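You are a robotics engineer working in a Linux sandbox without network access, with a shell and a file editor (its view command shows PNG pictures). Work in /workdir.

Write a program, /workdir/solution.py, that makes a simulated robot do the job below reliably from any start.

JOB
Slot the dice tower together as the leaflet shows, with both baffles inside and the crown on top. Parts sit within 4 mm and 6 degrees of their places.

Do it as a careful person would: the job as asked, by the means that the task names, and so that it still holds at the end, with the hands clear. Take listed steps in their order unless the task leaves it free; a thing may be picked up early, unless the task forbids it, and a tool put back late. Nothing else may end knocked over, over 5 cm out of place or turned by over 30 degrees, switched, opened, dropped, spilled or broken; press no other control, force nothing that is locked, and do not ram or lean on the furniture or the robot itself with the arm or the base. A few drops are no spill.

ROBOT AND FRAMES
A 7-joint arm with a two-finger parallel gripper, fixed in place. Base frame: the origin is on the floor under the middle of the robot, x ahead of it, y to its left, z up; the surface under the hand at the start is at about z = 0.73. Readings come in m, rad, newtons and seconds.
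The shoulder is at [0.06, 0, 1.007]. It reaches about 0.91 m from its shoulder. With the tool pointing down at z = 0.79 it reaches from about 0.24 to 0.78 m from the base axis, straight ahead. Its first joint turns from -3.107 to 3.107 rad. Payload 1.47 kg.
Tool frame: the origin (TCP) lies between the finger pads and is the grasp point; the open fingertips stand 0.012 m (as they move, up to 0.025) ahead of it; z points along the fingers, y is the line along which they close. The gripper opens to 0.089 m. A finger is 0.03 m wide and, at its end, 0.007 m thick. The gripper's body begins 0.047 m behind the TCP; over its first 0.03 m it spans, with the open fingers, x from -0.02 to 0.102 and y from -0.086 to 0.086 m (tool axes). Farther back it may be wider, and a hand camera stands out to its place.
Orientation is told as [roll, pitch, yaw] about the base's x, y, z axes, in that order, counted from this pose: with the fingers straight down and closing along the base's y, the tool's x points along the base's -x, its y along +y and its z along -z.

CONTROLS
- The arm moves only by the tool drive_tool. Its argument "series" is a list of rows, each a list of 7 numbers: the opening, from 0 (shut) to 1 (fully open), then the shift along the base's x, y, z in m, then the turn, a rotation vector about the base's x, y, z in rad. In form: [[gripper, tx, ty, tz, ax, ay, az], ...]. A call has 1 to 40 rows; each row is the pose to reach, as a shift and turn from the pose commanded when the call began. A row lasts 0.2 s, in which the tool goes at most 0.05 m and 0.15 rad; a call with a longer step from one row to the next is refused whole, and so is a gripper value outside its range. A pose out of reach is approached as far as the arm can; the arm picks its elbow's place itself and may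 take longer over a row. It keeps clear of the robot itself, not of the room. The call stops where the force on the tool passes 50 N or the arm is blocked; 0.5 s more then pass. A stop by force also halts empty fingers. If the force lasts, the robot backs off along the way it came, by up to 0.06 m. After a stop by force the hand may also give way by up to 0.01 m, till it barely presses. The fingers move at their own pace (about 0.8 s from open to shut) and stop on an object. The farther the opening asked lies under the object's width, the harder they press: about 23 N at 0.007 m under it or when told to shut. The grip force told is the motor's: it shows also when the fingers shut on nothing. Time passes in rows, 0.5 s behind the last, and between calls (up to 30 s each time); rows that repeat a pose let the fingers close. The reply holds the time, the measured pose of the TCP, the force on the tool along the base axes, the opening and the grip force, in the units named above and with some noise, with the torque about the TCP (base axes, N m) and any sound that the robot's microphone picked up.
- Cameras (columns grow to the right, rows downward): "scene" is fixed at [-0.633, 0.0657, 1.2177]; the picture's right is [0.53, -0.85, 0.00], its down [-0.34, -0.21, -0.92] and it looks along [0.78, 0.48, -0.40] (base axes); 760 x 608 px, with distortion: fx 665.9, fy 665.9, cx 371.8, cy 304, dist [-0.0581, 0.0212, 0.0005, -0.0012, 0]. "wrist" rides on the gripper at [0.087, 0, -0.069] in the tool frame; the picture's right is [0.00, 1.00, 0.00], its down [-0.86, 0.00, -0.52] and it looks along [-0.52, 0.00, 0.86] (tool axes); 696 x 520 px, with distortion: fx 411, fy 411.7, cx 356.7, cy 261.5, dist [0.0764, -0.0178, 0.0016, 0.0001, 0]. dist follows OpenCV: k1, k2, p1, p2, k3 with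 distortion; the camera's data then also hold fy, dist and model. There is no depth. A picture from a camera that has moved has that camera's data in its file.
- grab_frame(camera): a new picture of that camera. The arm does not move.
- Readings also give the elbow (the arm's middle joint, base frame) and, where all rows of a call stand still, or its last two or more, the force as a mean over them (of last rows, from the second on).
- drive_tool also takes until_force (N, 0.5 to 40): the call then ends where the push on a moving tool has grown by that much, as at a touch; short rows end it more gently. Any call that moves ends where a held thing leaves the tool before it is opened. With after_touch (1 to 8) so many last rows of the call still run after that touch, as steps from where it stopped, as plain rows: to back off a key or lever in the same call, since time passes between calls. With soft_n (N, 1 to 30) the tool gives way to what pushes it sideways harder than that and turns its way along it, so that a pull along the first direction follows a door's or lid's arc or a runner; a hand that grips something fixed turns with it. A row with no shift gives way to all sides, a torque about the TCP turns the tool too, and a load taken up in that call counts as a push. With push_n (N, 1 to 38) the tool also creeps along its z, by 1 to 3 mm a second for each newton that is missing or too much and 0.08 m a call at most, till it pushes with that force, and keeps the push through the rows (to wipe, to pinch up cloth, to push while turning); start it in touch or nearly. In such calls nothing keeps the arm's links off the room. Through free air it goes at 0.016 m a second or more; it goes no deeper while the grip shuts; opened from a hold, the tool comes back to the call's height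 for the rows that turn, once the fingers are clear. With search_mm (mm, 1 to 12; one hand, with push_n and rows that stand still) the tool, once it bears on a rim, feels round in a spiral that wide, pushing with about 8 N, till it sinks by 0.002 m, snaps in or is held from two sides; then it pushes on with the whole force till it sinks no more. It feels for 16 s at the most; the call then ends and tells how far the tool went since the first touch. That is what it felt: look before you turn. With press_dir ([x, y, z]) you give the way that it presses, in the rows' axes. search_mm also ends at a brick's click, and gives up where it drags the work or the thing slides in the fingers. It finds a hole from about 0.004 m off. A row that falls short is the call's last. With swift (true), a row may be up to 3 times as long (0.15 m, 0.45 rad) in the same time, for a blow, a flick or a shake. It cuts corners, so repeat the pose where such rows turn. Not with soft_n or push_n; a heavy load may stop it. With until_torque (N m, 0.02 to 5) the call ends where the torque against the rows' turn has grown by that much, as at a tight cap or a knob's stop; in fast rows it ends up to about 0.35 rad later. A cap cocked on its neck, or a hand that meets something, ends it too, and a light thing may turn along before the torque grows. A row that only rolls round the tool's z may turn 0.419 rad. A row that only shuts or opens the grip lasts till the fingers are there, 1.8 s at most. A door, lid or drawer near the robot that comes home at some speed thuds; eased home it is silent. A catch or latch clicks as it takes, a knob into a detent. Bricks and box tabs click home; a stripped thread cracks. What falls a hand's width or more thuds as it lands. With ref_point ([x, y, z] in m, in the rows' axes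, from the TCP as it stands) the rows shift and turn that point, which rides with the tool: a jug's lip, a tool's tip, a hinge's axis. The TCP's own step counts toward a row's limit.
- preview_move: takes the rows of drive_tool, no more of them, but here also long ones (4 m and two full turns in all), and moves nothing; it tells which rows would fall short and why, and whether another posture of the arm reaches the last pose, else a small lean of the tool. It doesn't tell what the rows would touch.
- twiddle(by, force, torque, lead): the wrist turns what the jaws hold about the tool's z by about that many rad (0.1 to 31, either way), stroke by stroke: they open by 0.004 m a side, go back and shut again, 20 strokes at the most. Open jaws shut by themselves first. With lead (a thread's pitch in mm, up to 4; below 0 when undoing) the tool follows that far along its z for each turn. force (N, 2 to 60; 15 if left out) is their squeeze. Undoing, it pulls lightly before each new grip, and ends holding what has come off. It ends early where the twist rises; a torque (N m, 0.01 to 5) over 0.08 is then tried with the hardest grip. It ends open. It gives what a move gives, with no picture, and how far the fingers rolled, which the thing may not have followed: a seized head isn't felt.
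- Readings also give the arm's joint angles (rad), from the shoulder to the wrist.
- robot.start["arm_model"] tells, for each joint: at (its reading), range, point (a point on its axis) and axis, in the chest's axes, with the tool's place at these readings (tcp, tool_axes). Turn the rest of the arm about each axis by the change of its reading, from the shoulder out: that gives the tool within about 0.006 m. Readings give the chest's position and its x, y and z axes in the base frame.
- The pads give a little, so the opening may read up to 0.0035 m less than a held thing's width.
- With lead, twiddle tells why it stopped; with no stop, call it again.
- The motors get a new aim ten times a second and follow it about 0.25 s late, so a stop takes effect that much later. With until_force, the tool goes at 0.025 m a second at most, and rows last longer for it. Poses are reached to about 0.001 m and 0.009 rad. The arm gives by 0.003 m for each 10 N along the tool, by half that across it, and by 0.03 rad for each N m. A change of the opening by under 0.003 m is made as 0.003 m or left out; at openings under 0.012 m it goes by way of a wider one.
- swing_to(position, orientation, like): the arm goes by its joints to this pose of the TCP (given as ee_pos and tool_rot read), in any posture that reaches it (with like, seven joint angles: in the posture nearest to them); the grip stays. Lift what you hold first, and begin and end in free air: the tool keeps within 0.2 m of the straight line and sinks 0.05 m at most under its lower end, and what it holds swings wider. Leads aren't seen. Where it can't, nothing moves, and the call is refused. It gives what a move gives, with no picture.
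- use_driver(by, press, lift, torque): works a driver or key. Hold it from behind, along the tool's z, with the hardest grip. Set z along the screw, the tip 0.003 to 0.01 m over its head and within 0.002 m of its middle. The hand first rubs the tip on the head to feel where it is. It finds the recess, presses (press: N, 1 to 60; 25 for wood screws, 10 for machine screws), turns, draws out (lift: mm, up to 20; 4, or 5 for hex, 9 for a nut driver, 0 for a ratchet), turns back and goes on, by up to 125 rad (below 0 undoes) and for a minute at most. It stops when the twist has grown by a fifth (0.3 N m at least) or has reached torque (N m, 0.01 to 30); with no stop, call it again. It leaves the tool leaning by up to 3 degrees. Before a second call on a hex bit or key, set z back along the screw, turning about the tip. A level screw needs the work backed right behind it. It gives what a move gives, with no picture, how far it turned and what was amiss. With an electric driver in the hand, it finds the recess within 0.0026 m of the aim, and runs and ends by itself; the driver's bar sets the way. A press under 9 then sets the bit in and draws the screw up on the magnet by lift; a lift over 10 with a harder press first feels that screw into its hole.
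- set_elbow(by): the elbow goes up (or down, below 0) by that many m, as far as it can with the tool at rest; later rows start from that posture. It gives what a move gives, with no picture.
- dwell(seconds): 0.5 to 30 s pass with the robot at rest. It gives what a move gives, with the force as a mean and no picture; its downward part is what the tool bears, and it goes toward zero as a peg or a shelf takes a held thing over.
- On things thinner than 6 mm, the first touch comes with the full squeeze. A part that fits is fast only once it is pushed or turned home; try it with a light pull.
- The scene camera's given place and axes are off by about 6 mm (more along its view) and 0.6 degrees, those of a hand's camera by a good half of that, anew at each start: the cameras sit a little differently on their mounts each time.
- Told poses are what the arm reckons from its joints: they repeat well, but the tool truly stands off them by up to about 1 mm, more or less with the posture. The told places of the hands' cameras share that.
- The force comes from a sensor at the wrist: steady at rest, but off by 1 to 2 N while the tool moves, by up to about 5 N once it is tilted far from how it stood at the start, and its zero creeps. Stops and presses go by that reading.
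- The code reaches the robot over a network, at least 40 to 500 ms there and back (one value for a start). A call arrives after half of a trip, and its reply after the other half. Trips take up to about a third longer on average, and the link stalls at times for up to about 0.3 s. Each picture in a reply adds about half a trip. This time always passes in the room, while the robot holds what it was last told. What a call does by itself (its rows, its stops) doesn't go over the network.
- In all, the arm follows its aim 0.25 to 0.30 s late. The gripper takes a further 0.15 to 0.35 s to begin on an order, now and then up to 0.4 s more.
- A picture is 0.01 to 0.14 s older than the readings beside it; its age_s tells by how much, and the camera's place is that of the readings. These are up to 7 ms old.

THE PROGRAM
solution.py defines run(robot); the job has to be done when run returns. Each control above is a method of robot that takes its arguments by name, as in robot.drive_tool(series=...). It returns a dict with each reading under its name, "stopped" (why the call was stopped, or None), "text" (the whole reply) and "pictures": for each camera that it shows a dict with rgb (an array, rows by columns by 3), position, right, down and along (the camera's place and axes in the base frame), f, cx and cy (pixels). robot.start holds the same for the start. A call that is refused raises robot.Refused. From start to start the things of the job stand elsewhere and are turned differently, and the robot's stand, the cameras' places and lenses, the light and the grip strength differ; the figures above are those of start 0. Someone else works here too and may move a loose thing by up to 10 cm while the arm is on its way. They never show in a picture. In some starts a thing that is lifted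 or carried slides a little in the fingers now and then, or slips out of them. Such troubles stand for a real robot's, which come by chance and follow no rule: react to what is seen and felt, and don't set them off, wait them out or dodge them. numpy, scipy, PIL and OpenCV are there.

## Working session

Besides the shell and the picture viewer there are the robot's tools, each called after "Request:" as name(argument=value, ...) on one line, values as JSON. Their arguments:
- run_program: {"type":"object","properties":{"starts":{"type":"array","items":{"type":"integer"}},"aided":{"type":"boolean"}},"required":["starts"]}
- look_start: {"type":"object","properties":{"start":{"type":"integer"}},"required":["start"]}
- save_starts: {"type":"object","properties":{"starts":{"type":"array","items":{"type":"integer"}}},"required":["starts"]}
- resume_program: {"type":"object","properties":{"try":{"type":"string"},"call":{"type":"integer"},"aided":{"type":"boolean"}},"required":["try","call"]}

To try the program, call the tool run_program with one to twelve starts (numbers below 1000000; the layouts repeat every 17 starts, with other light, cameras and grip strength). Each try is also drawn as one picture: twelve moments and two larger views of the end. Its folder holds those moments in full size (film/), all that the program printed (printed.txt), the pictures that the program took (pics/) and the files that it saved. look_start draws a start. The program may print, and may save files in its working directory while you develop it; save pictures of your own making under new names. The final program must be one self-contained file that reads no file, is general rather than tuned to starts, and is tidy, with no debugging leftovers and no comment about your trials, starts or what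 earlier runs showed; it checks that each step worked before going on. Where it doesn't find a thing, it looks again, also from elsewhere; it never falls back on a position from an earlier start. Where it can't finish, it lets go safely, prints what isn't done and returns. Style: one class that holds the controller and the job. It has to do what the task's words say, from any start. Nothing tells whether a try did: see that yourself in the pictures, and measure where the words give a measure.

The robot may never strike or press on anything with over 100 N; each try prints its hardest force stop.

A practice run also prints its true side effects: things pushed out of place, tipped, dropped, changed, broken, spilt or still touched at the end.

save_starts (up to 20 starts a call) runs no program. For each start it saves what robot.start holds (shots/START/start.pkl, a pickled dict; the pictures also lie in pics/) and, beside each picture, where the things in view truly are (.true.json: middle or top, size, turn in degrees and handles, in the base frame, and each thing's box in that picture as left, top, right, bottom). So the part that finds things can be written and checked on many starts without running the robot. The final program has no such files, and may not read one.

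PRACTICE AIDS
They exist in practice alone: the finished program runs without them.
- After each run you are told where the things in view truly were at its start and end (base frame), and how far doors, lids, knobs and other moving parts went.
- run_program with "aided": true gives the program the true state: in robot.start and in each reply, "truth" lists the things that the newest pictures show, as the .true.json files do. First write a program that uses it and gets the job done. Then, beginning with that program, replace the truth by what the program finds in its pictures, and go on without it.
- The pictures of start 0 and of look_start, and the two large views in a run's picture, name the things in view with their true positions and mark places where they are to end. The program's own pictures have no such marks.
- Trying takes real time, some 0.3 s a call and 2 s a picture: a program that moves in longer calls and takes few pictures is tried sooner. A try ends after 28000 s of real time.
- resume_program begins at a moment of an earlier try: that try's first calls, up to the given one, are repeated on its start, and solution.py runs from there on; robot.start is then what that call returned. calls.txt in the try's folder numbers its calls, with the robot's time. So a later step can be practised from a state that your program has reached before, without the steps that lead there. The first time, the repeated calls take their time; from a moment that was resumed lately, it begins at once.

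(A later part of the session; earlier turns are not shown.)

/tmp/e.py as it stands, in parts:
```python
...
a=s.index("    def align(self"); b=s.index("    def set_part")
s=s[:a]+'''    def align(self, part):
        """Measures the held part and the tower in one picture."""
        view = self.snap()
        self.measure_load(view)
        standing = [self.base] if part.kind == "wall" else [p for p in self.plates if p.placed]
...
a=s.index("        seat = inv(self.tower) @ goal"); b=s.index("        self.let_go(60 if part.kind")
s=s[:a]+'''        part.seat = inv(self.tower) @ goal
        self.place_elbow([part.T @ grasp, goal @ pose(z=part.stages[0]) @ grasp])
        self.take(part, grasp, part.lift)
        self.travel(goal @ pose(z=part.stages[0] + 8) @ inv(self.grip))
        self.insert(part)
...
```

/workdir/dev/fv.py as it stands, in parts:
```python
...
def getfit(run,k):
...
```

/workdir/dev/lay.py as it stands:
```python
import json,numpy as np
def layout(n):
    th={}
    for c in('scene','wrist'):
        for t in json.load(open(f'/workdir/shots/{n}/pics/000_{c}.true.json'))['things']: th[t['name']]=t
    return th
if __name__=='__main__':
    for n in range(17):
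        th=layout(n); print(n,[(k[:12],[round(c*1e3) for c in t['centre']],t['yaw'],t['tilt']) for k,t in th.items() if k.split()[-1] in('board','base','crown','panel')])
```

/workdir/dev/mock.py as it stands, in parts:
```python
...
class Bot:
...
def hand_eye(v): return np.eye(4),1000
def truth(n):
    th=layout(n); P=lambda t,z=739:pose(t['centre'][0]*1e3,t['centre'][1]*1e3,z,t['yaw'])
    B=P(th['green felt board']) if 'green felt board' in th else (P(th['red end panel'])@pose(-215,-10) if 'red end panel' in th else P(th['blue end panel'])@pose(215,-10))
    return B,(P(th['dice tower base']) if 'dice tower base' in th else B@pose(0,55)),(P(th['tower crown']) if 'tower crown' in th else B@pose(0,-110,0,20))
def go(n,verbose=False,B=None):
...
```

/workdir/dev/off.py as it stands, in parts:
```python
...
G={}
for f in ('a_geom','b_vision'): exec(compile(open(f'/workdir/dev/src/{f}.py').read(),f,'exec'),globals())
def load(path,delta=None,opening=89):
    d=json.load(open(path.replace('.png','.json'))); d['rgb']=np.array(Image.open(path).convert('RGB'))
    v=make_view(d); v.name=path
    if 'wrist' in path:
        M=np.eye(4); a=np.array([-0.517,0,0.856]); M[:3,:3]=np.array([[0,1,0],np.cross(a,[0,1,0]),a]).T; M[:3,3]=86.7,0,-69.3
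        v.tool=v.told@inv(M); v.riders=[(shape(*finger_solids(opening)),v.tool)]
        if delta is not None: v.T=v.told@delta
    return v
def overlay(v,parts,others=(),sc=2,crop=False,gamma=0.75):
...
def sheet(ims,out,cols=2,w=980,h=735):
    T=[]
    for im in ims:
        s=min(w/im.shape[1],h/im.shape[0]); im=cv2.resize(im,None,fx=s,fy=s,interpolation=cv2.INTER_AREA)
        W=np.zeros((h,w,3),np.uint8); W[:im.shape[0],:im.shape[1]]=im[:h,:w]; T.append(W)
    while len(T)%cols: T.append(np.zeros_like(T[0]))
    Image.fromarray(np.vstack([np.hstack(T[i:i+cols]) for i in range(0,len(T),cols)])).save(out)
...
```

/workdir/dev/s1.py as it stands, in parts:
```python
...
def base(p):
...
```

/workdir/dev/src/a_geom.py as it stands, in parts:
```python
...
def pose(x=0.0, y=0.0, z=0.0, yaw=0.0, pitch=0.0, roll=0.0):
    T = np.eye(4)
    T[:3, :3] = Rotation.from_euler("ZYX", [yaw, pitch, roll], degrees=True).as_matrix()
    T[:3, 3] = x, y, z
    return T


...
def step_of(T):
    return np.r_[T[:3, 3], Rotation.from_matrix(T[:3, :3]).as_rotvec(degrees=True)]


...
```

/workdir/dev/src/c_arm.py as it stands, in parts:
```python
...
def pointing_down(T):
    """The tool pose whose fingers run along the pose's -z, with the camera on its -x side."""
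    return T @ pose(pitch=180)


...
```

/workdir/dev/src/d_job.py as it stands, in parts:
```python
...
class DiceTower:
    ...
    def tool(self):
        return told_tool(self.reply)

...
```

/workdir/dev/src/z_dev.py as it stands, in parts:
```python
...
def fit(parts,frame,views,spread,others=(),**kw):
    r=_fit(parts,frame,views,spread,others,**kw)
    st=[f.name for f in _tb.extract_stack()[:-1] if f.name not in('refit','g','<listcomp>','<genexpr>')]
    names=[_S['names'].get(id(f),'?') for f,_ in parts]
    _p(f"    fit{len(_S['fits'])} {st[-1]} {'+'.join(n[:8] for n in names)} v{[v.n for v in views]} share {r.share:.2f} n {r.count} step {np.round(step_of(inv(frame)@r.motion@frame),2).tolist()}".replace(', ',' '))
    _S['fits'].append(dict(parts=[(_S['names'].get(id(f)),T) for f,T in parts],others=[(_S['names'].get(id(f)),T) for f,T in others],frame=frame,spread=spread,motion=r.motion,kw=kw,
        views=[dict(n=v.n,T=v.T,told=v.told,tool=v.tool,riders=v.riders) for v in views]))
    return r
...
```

View /workdir/pics/a.png

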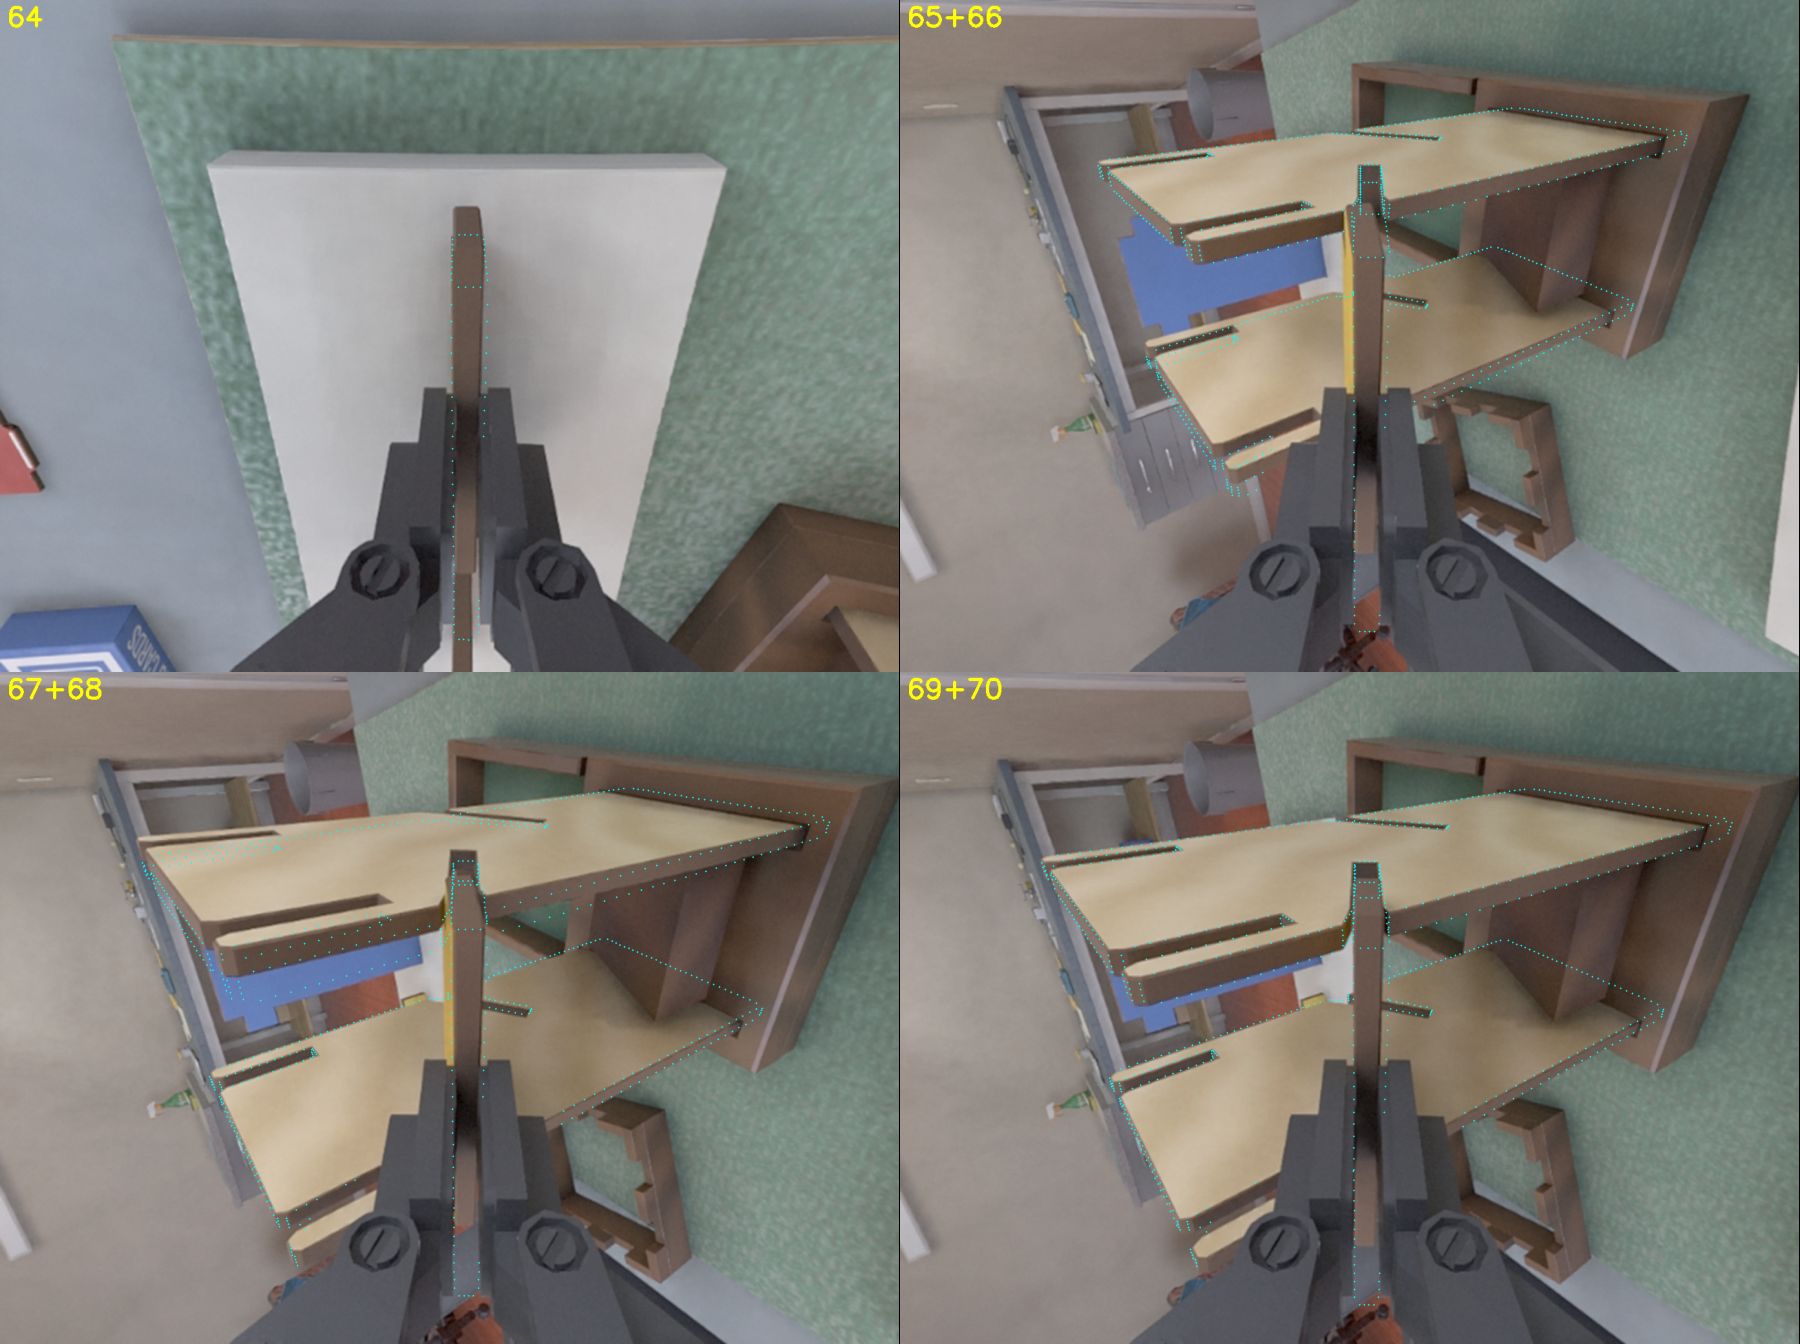

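```bash
cd /workdir; cat > /tmp/q.py <<'E'
exec(open('/workdir/dev/fv.py').read().split("if __name__")[0])
ims=[]
for run,ks,depth in (('011',(64,65,67,69,71,73,75),3),('008',(44,45,47),-4)):
  for k in ks:
    f=getfit(run,k); v=f['views'][0]; s,T=f['parts'][0]
    G=inv(v.tool)@T; G0=inv(pointing_down(pose(0,0,depth,0 if G[0,0]<0 else 180)))
    out=[]; t=time.time()
    for slide in (0,5,10,15,20,26,32):
        T=v.tool@G0@pose(z=-slide)
        r=fit([(s,T)],f['frame'],[v],(2.5,.5,3,1.5,2,.5)); T=r.motion@T
        out.append((round(r.share,2),np.round(step_of(inv(v.tool@G0)@T),1).tolist(),T))
    b=max(out,key=lambda o:o[0])
    print(run,k,[(o[0],o[1][2]) for o in out],b[1],round(time.time()-t,1))
    if k in (64,65,69,75): ims.append(overlay(v,[(s,b[2])],sc=3,crop=True,gamma=.55))
sheet(ims,'pics/a.png',4,300,1100)
E
python3 /tmp/q.py | sed 's/np.float64//g'
```

```text
Traceback (most recent call last):
  File "/tmp/q.py", line 6, in <module>
    G=inv(v.tool)@T; G0=inv(pointing_down(pose(0,0,depth,0 if G[0,0]<0 else 180)))
                            ^^^^^^^^^^^^^
NameError: name 'pointing_down' is not defined
```

View /workdir/pics/a.png

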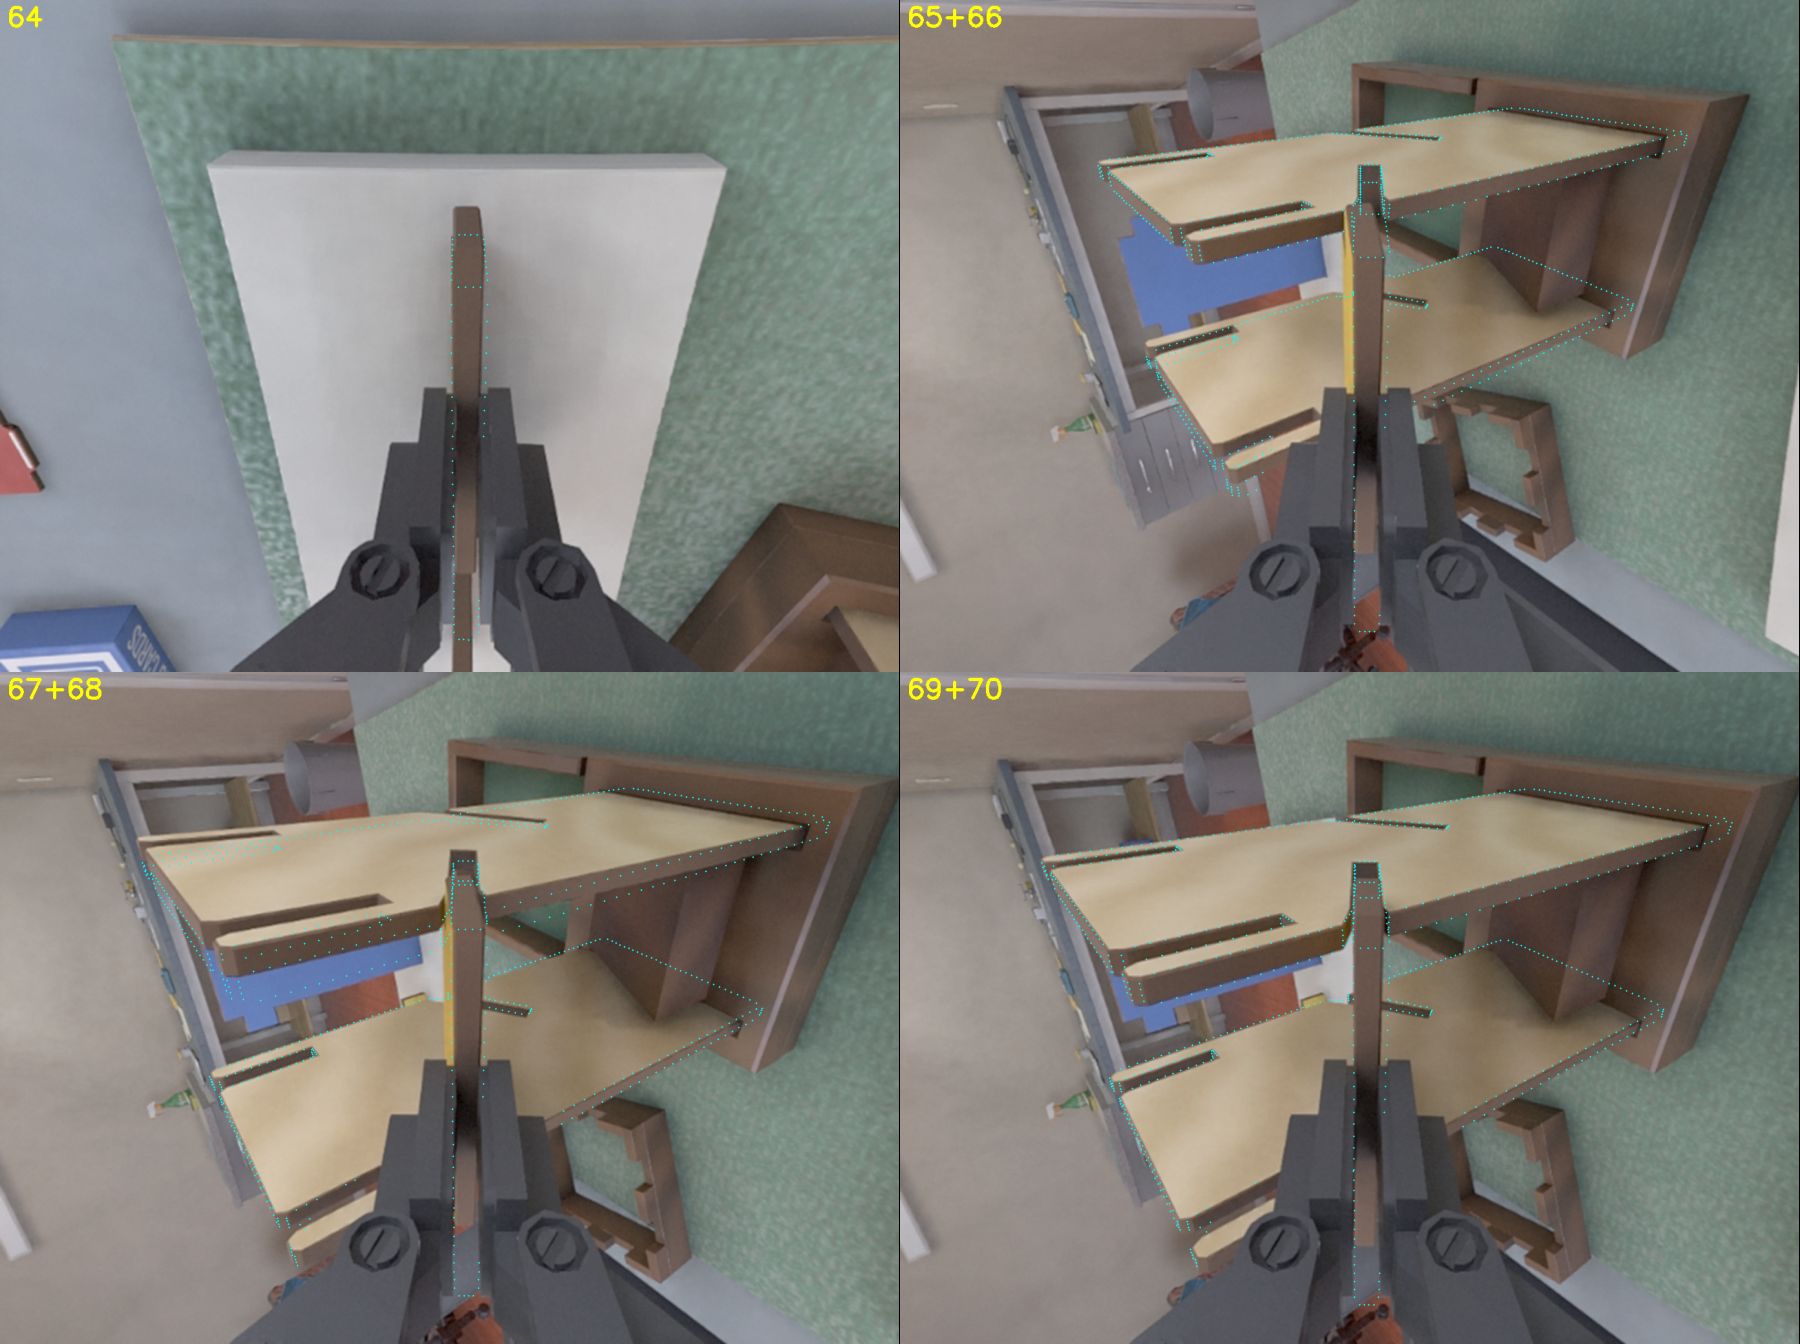

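```bash
cd /workdir; sed -i "s/for f in ('a_geom','b_vision'):/for f in ('a_geom','b_vision','c_arm'):/" dev/off.py; python3 /tmp/q.py | sed 's/np.float64//g'
```

```text
011 64 [((0.52), -0.3), ((0.55), -6.9), ((0.65), -13.3), ((0.83), -17.2), ((0.77), -18.7), ((0.76), -25.2), ((0.65), -29.5)] [-0.7, 0.2, -17.2, -0.1, 1.6, 0.2] 0.1
011 65 [((0.32), -2.2), ((0.4), -6.8), ((0.43), -11.0), ((0.54), -15.1), ((0.55), -18.4), ((0.62), -26.2), ((0.61), -30.1)] [1.1, 0.1, -26.2, 0.5, 0.1, 0.1] 0.1
011 67 [((0.36), -1.8), ((0.42), -6.2), ((0.39), -12.2), ((0.54), -15.0), ((0.57), -19.5), ((0.58), -27.5), ((0.6), -30.4)] [2.3, 0.1, -30.4, -0.0, -0.5, 0.1] 0.1
011 69 [((0.36), 0.3), ((0.44), -6.9), ((0.45), -11.5), ((0.8), -18.0), ((0.83), -19.3), ((0.54), -27.4), ((0.56), -31.9)] [-0.4, 0.3, -19.3, -0.1, -0.8, 0.1] 0.1
011 71 [((0.29), -0.5), ((0.51), -6.7), ((0.41), -12.0), ((0.8), -18.1), ((0.83), -19.4), ((0.7), -24.3), ((0.57), -31.8)] [-0.4, 0.2, -19.4, -0.4, -0.8, 0.1] 0.1
011 73 [((0.35), 0.3), ((0.39), -7.7), ((0.5), -11.9), ((0.77), -18.0), ((0.76), -19.5), ((0.61), -24.7), ((0.55), -31.9)] [-0.6, 0.2, -18.0, -0.8, 0.8, 0.2] 0.1
011 75 [((0.37), 1.1), ((0.57), -7.5), ((0.59), -11.7), ((0.71), -16.7), ((0.84), -19.4), ((0.67), -26.1), ((0.65), -30.8)] [-0.3, 0.3, -19.4, -0.4, -0.7, 0.1] 0.1
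008 44 [((0.6), -5.4), ((0.67), -5.8), ((0.62), -5.9), ((0.7), -9.6), ((0.64), -19.7), ((0.64), -24.7), ((0.62), -28.1)] [2.2, -0.2, -9.6, 0.3, 0.7, -0.1] 0.2
008 45 [((0.55), -3.1), ((0.66), -5.6), ((0.66), -10.7), ((0.57), -15.1), ((0.57), -17.0), ((0.56), -24.0), ((0.57), -28.6)] [0.4, -0.2, -5.6, 0.2, 0.0, -0.1] 0.2
008 47 [((0.64), -4.1), ((0.69), -5.6), ((0.67), -5.8), ((0.64), -12.4), ((0.57), -16.9), ((0.53), -22.7), ((0.57), -30.1)] [0.3, -0.3, -5.6, 0.1, 0.0, -0.2] 0.2
```

```bash
cd /workdir; cat > /tmp/q.py <<'E'
import sys; sys.argv=['x']
exec(open('/workdir/dev/mock.py').read().split("def fit(")[0]); exec(open('/workdir/dev/mock.py').read().split("def hand_eye(v): return np.eye(4),1000")[1].split("def go(")[0])
exec(open('/workdir/dev/off.py').read())
ims=[]
for n in range(17):
    B,Tb,Tc=truth(n); job=DiceTower(Bot(n)); v=load(f'shots/{n}/pics/000_scene.png')
    parts=[(job.board.shape,B),(job.base.shape,Tb)]+[(p.shape,B@p.home) for p in job.plates]
    frame=B@pose(z=60); out=[]
    for sp in ((12,12,12,.6,.6,.6),(3,3,3,.3,.3,.3)):
        r=fit(parts,frame,[v],sp,[job.post]); v.T=inv(r.motion)@v.T; out.append((round(r.share,2),r.count))
    print(n,out,np.round(step_of(inv(v.told)@v.T),1))
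    if n in (0,3,5,13): ims.append(overlay(v,parts,sc=3,crop=True))
sheet(ims,'pics/a.png',2,900,600)
E
python3 /tmp/q.py | sed 's/np.float64//g'
```

```text
0 [((0.72), 2466), ((0.72), 2466)] [-3.3 -2.2 -1.  -0.3  1.  -0.3]
1 [((0.79), 2552), ((0.79), 2552)] [-6.3 -3.   6.5 -0.1  0.9  0.1]
2 [((0.79), 2564), ((0.79), 2564)] [-0.5 -4.4 -0.8 -0.5 -0.6  0.2]
3 [((0.78), 2246), ((0.78), 2250)] [10.  -9.5 -2.1 -0.4 -0.6 -0.7]
4 [((0.76), 2294), ((0.76), 2294)] [ 8.   5.8 -2.8 -0.2 -0.2 -0.3]
5 [((0.72), 2335), ((0.73), 2335)] [-5.8 -4.2 -0.4  0.1  0.6  0. ]
6 [((0.78), 2325), ((0.78), 2325)] [ 5.  -3.8 -1.2 -0.5  0.6  0.3]
7 [((0.76), 2528), ((0.76), 2528)] [16.2 -3.9 -0.8 -0.1 -0.8 -0.3]
8 [((0.73), 2412), ((0.73), 2413)] [ 0.3  3.  17.8  0.   0.1  0. ]
9 [((0.76), 2406), ((0.76), 2406)] [-8.7  2.1  7.  -0.6  0.7  0.5]
10 [((0.79), 2501), ((0.79), 2502)] [ 1.5 -2.8 -1.8 -0.2  0.2  0.5]
11 [((0.78), 2477), ((0.78), 2477)] [ 3.3 -6.4  4.2 -0.7 -0.2  0.1]
12 [((0.74), 2545), ((0.75), 2545)] [ -4.8  -0.9 -10.9  -0.3   0.8   0.2]
13 [((0.76), 2445), ((0.76), 2445)] [-0.7 -3.3 -0.  -0.5  0.1 -0.1]
14 [((0.74), 2271), ((0.74), 2271)] [ 5.6  4.6  6.3 -0.3 -0.2 -1.2]
15 [((0.79), 2210), ((0.79), 2210)] [-4.2  6.  -8.9 -0.4  0.3  0.3]
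16 [((0.79), 2409), ((0.79), 2409)] [-9.5 -2.8 -4.2 -0.8  0.4  0.1]
```

```bash
cd /workdir/dev; ls -la . src; cat mk.sh; cat src/a_geom.py
```

```text
.:
total 112
drwxr-xr-x 3 agent agent 4096 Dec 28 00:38 .
drwxr-xr-x 7 agent agent 4096 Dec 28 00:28 ..
-rw-r--r-- 1 agent agent 2125 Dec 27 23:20 ba.py
-rw-r--r-- 1 agent agent 2420 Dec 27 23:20 cam.py
-rw-r--r-- 1 agent agent 2564 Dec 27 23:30 explore_base.py
-rw-r--r-- 1 agent agent 1827 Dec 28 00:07 fv.py
-rw-r--r-- 1 agent agent  546 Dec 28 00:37 fw.py
-rw-r--r-- 1 agent agent  420 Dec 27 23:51 lay.py
-rwxr-xr-x 1 agent agent  272 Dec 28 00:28 lg.sh
-rwxr-xr-x 1 agent agent  287 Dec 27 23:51 mk.sh
-rw-r--r-- 1 agent agent 3047 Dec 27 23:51 mock.py
-rw-r--r-- 1 agent agent  629 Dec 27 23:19 mont.py
-rw-r--r-- 1 agent agent  646 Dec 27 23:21 o1.py
-rw-r--r-- 1 agent agent 1739 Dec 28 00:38 off.py
-rw-r--r-- 1 agent agent 1376 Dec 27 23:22 s1.py
-rw-r--r-- 1 agent agent 2010 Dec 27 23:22 s2.py
-rw-r--r-- 1 agent agent  743 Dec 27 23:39 s3.py
-rw-r--r-- 1 agent agent  387 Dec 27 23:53 s4.py
-rw-r--r-- 1 agent agent 4558 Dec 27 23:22 shape.py
drwxr-xr-x 2 agent agent 4096 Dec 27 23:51 src
-rw-r--r-- 1 agent agent  165 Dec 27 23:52 sub.py
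-rw-r--r-- 1 agent agent 1484 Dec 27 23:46 t1.py
-rw-r--r-- 1 agent agent  801 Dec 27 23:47 t2.py
-rw-r--r-- 1 agent agent 1153 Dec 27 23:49 t3.py
-rw-r--r-- 1 agent agent  327 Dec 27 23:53 t4.py
-rw-r--r-- 1 agent agent 1029 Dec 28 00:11 x1.py
-rw-r--r-- 1 agent agent 1150 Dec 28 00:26 x2.py

src:
total 68
drwxr-xr-x 2 agent agent  4096 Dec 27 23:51 .
drwxr-xr-x 3 agent agent  4096 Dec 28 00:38 ..
-rw-r--r-- 1 agent agent  7933 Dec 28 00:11 a_geom.py
-rw-r--r-- 1 agent agent 11553 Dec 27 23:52 b_vision.py
-rw-r--r-- 1 agent agent  5277 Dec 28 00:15 c_arm.py
-rw-r--r-- 1 agent agent 23454 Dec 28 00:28 d_job.py
-rw-r--r-- 1 agent agent  4793 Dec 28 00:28 z_dev.py
#!/bin/bash
cd /workdir/dev/src
if [ "$1" = final ]; then cat a_geom.py b_vision.py c_arm.py d_job.py > /workdir/solution.py
else cat a_geom.py b_vision.py c_arm.py d_job.py z_dev.py $1 > /workdir/solution.py; fi
python3 -m py_compile /workdir/solution.py && rm -rf /workdir/__pycache__
"""Slots the dice tower together: walls, baffles, end panels and crown, in the leaflet's order.

Lengths are in mm and angles in degrees; poses are 4 x 4 matrices in the robot's base frame.
Things are found by fitting their known shapes to the hand camera's pictures.
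"""
import itertools
from types import SimpleNamespace

import cv2
import numpy as np
from numpy.linalg import inv, norm
from scipy.optimize import least_squares
from scipy.sparse.csgraph import dijkstra
from scipy.spatial.transform import Rotation

TABLE, FELT = 730.0, 739.0
SHOULDER = np.array([60.0, 0.0, 1007.0])
POST = (-105.0, 175.0)
DOWN = np.diag([-1.0, 1.0, -1.0])
UP = np.array([0.0, 0.0, 1.0])
SLOPE = 35.0
TOWER_X, WALL_Y, GROOVE_Z, WALL_HEIGHT = -55.0, 39.0, 12.0, 210.0
SLOT_ENDS = {-1: (-9.3, 134.1), 1: (9.3, 85.6)}


# ---------------------------------------------------------------- geometry

def pose(x=0.0, y=0.0, z=0.0, yaw=0.0, pitch=0.0, roll=0.0):
    T = np.eye(4)
    T[:3, :3] = Rotation.from_euler("ZYX", [yaw, pitch, roll], degrees=True).as_matrix()
    T[:3, 3] = x, y, z
    return T


def nudge(step):
    """The pose of a shift and a rotation vector."""
    T = pose(*step[:3])
    T[:3, :3] = Rotation.from_rotvec(step[3:], degrees=True).as_matrix()
    return T


def step_of(T):
    return np.r_[T[:3, 3], Rotation.from_matrix(T[:3, :3]).as_rotvec(degrees=True)]


def apart(A, B):
    """Distance and angle between two poses."""
    step = step_of(inv(A) @ B)
    return norm(step[:3]), norm(step[3:])


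def carry(T, points):
    return points @ T[:3, :3].T + T[:3, 3]


def heading(vector):
    return np.degrees(np.arctan2(vector[1], vector[0]))


def wrap(angle):
    return (angle + 180.0) % 360.0 - 180.0


def cross2(a, b):
    return a[..., 0] * b[..., 1] - a[..., 1] * b[..., 0]


def prism(plane, outline, low, high):
    """An outline in the plane 'xy', 'xz' or 'yz', drawn out along the third axis."""
    axes = {"xy": [0, 1, 2], "xz": [0, 2, 1], "yz": [1, 2, 0]}[plane]
    return SimpleNamespace(axes=axes, outline=np.array(outline, float), low=low, high=high)


def block(x0, x1, y0, y1, z0, z1):
    return prism("xy", [(x0, y0), (x1, y0), (x1, y1), (x0, y1)], z0, z1)


def mirrored(half):
    return list(half) + [(-u, v) for u, v in reversed(half)]


def corners(solid):
    """The corners of a prism's two faces."""
    faces = [np.c_[solid.outline, np.full(len(solid.outline), w)] for w in (solid.low, solid.high)]
    return np.array(faces)[..., np.argsort(solid.axes)]


def pierced(solid, starts, ends):
    """Which of the segments pass through the prism."""
    a, d = starts[:, solid.axes], (ends - starts)[:, solid.axes] + [1e-7, 2e-7, 3e-7]
    faces = (np.array([[solid.low], [solid.high]]) - a[:, 2]) / d[:, 2]
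    enter, leave = faces.min(0).clip(0, None), faces.max(0).clip(None, 1)
    hits = enter < leave
    sides = np.roll(solid.outline, -1, 0) - solid.outline
    gap, d = solid.outline - a[hits, None, :2], d[hits, None, :2]
    skew = cross2(d, sides)
    along, on_side = cross2(gap, sides) / skew, cross2(gap, d) / skew
    ahead = (on_side >= 0) & (on_side < 1) & (along > enter[hits, None])
    hits[hits] = (ahead.sum(1) % 2 == 1) | (ahead & (along < leave[hits, None])).any(1)
    return hits


def inside(solids, points):
    return np.any([pierced(solid, points, points) for solid in solids], axis=0)


def bounds(solid):
    points = corners(solid).reshape(-1, 3)
    return np.array([points.min(0), points.max(0)])


def skin(boxes, spacing=10.0):
    """Points all over the faces of the boxes."""
    points = []
    for low, high in boxes:
        axes = [np.linspace(a, b, int((b - a) / spacing) + 2) for a, b in zip(low, high)]
        grid = np.stack(np.meshgrid(*axes), -1).reshape(-1, 3)
        points.append(grid[((grid == low) | (grid == high)).any(1)])
    return np.vstack(points)


def shape(*solids):
    """A union of prisms, with points and directions along its real edges."""
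    points, tangents = [], []
    for solid in solids:
        faces = corners(solid)
        starts = np.vstack([faces[0], faces[1], faces[0]])
        ends = np.vstack([*np.roll(faces, -1, 1), faces[1]])
        for a, b in zip(starts, ends):
            length = norm(b - a)
            if length > 4.5:
                count = int(np.clip(length / 3, 4, 30))
                points.append(a + np.outer((np.arange(count) + 1) / (count + 1), b - a))
                tangents.append(np.tile((b - a) / length, (count, 1)))
    points, tangents = np.vstack(points), np.vstack(tangents)
    across = np.cross(tangents, [0.31, 0.57, 0.76])
    across *= 0.3 / norm(across, axis=1, keepdims=True)
    filled = sum(inside(solids, points + np.cos(a) * across + np.sin(a) * np.cross(tangents, across))
                 for a in np.arange(16) * np.pi / 8)
    real = (filled != 8) & (filled != 16)
    boxes = np.array([bounds(solid) for solid in solids])
    return SimpleNamespace(solids=solids, points=points[real], tangents=tangents[real], boxes=boxes,
                           hull=np.array([boxes[:, 0].min(0), boxes[:, 1].max(0)]))


# ---------------------------------------------------------------- the things of the job
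# A plate's frame lies in the middle of its top edge, with y across its thickness and z up.

def wall_shape():
    def flank(side):
        x, z = abs(SLOT_ENDS[side][0]), SLOT_ENDS[side][1]
        slot = [(35.7, 19.3), (32.0, 18.2), (2.0, -2.9), (-2.0, 2.9), (29.0, 24.6), (35.7, 32.0)]
        top = [(45, 208.5), (43.5, 210), (40, 210), (38.5, 208), (38.5, 174), (31.5, 174),
               (31.5, 208), (30, 210)]
        outline = [(45, 0)] + [(x + u, z + v) for u, v in slot] + top
        return [(side * u, v - WALL_HEIGHT) for u, v in outline]
    return shape(prism("xz", flank(1) + flank(-1)[::-1], -3, 3))


def panel_shape(height):
    return shape(block(-35.6, 35.6, -3, 3, -12, 0), block(-49, 49, -3, 3, -36, -12),
                 block(-35.6, 35.6, -3, 3, -height, -36))


def baffle_shape():
    half = [(49, 0), (49, -24), (35.6, -24), (35.6, -39), (32.6, -42)]
    return shape(prism("xz", mirrored(half), -3, 3))


def base_shape():
    grooved = [(56, 0), (56, 30), (44, 30), (42.3, 28), (42.3, 12), (35.7, 12), (35.7, 28), (34, 30)]
    tray = [(56, 0), (56, 34), (48, 34), (48, 12)]
    return shape(block(-112, -101, -56, 56, 0, 30), prism("yz", mirrored(grooved), -101, -9),
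                 block(-9, 2, -56, 56, 0, 30), prism("yz", mirrored(tray), 2, 104),
                 block(104, 112, -56, 56, 0, 34),
                 prism("xz", [(-84, 30), (-84, 66), (-15, 30)], -32.5, 32.5))


def crown_shape():
    def side(end, corner):
        return mirrored([(end, 0), (end, 32), (corner, 32), (corner, 22), (9.7, 22), (9.7, 32)])
    return shape(prism("xz", side(52, 26.4), 43, 49), prism("xz", side(52, 26.4), -49, -43),
                 prism("yz", side(43, 29.3), 46, 52), prism("yz", side(43, 29.3), -52, -46))


def board_shape():
    return shape(block(-300, 300, -180, 180, -9, 0), block(-275, -155, -155, 95, 0, 16),
                 block(155, 275, -155, 95, 0, 16))


def finger_solids(opening):
    pad, tip = opening / 2, 26 - 13 * (opening / 89) ** 2
    links = ((16, pad, pad + 7, tip - 39, tip), (16, pad + 7, pad + 15, tip - 39, tip - 11),
             (16, pad + 2, pad + 21, -50, tip - 39), (8, pad + 21, pad + 31, -50, tip - 48),
             (8, pad + 31, 55 + pad * 0.7, -62, tip - 58))
    return [block(-x, x, *sorted((side * y0, side * y1)), z0, z1)
            for side in (-1, 1) for x, y0, y1, z0, z1 in links]


def hand_solids(opening):
    """The gripper with its camera, and the wrist behind it, in the tool's frame."""
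    return finger_solids(opening) + [
        block(-29, 29, -54, 54, -85, -45), block(-35, 35, -53, 53, -150, -85),
        block(-58, -36, -18, 18, -122, -78), block(76, 112, -14, 14, -102, -63),
        block(36, 90, -6, 6, -135, -98), block(-42, 42, -42, 42, -290, -150)]
```

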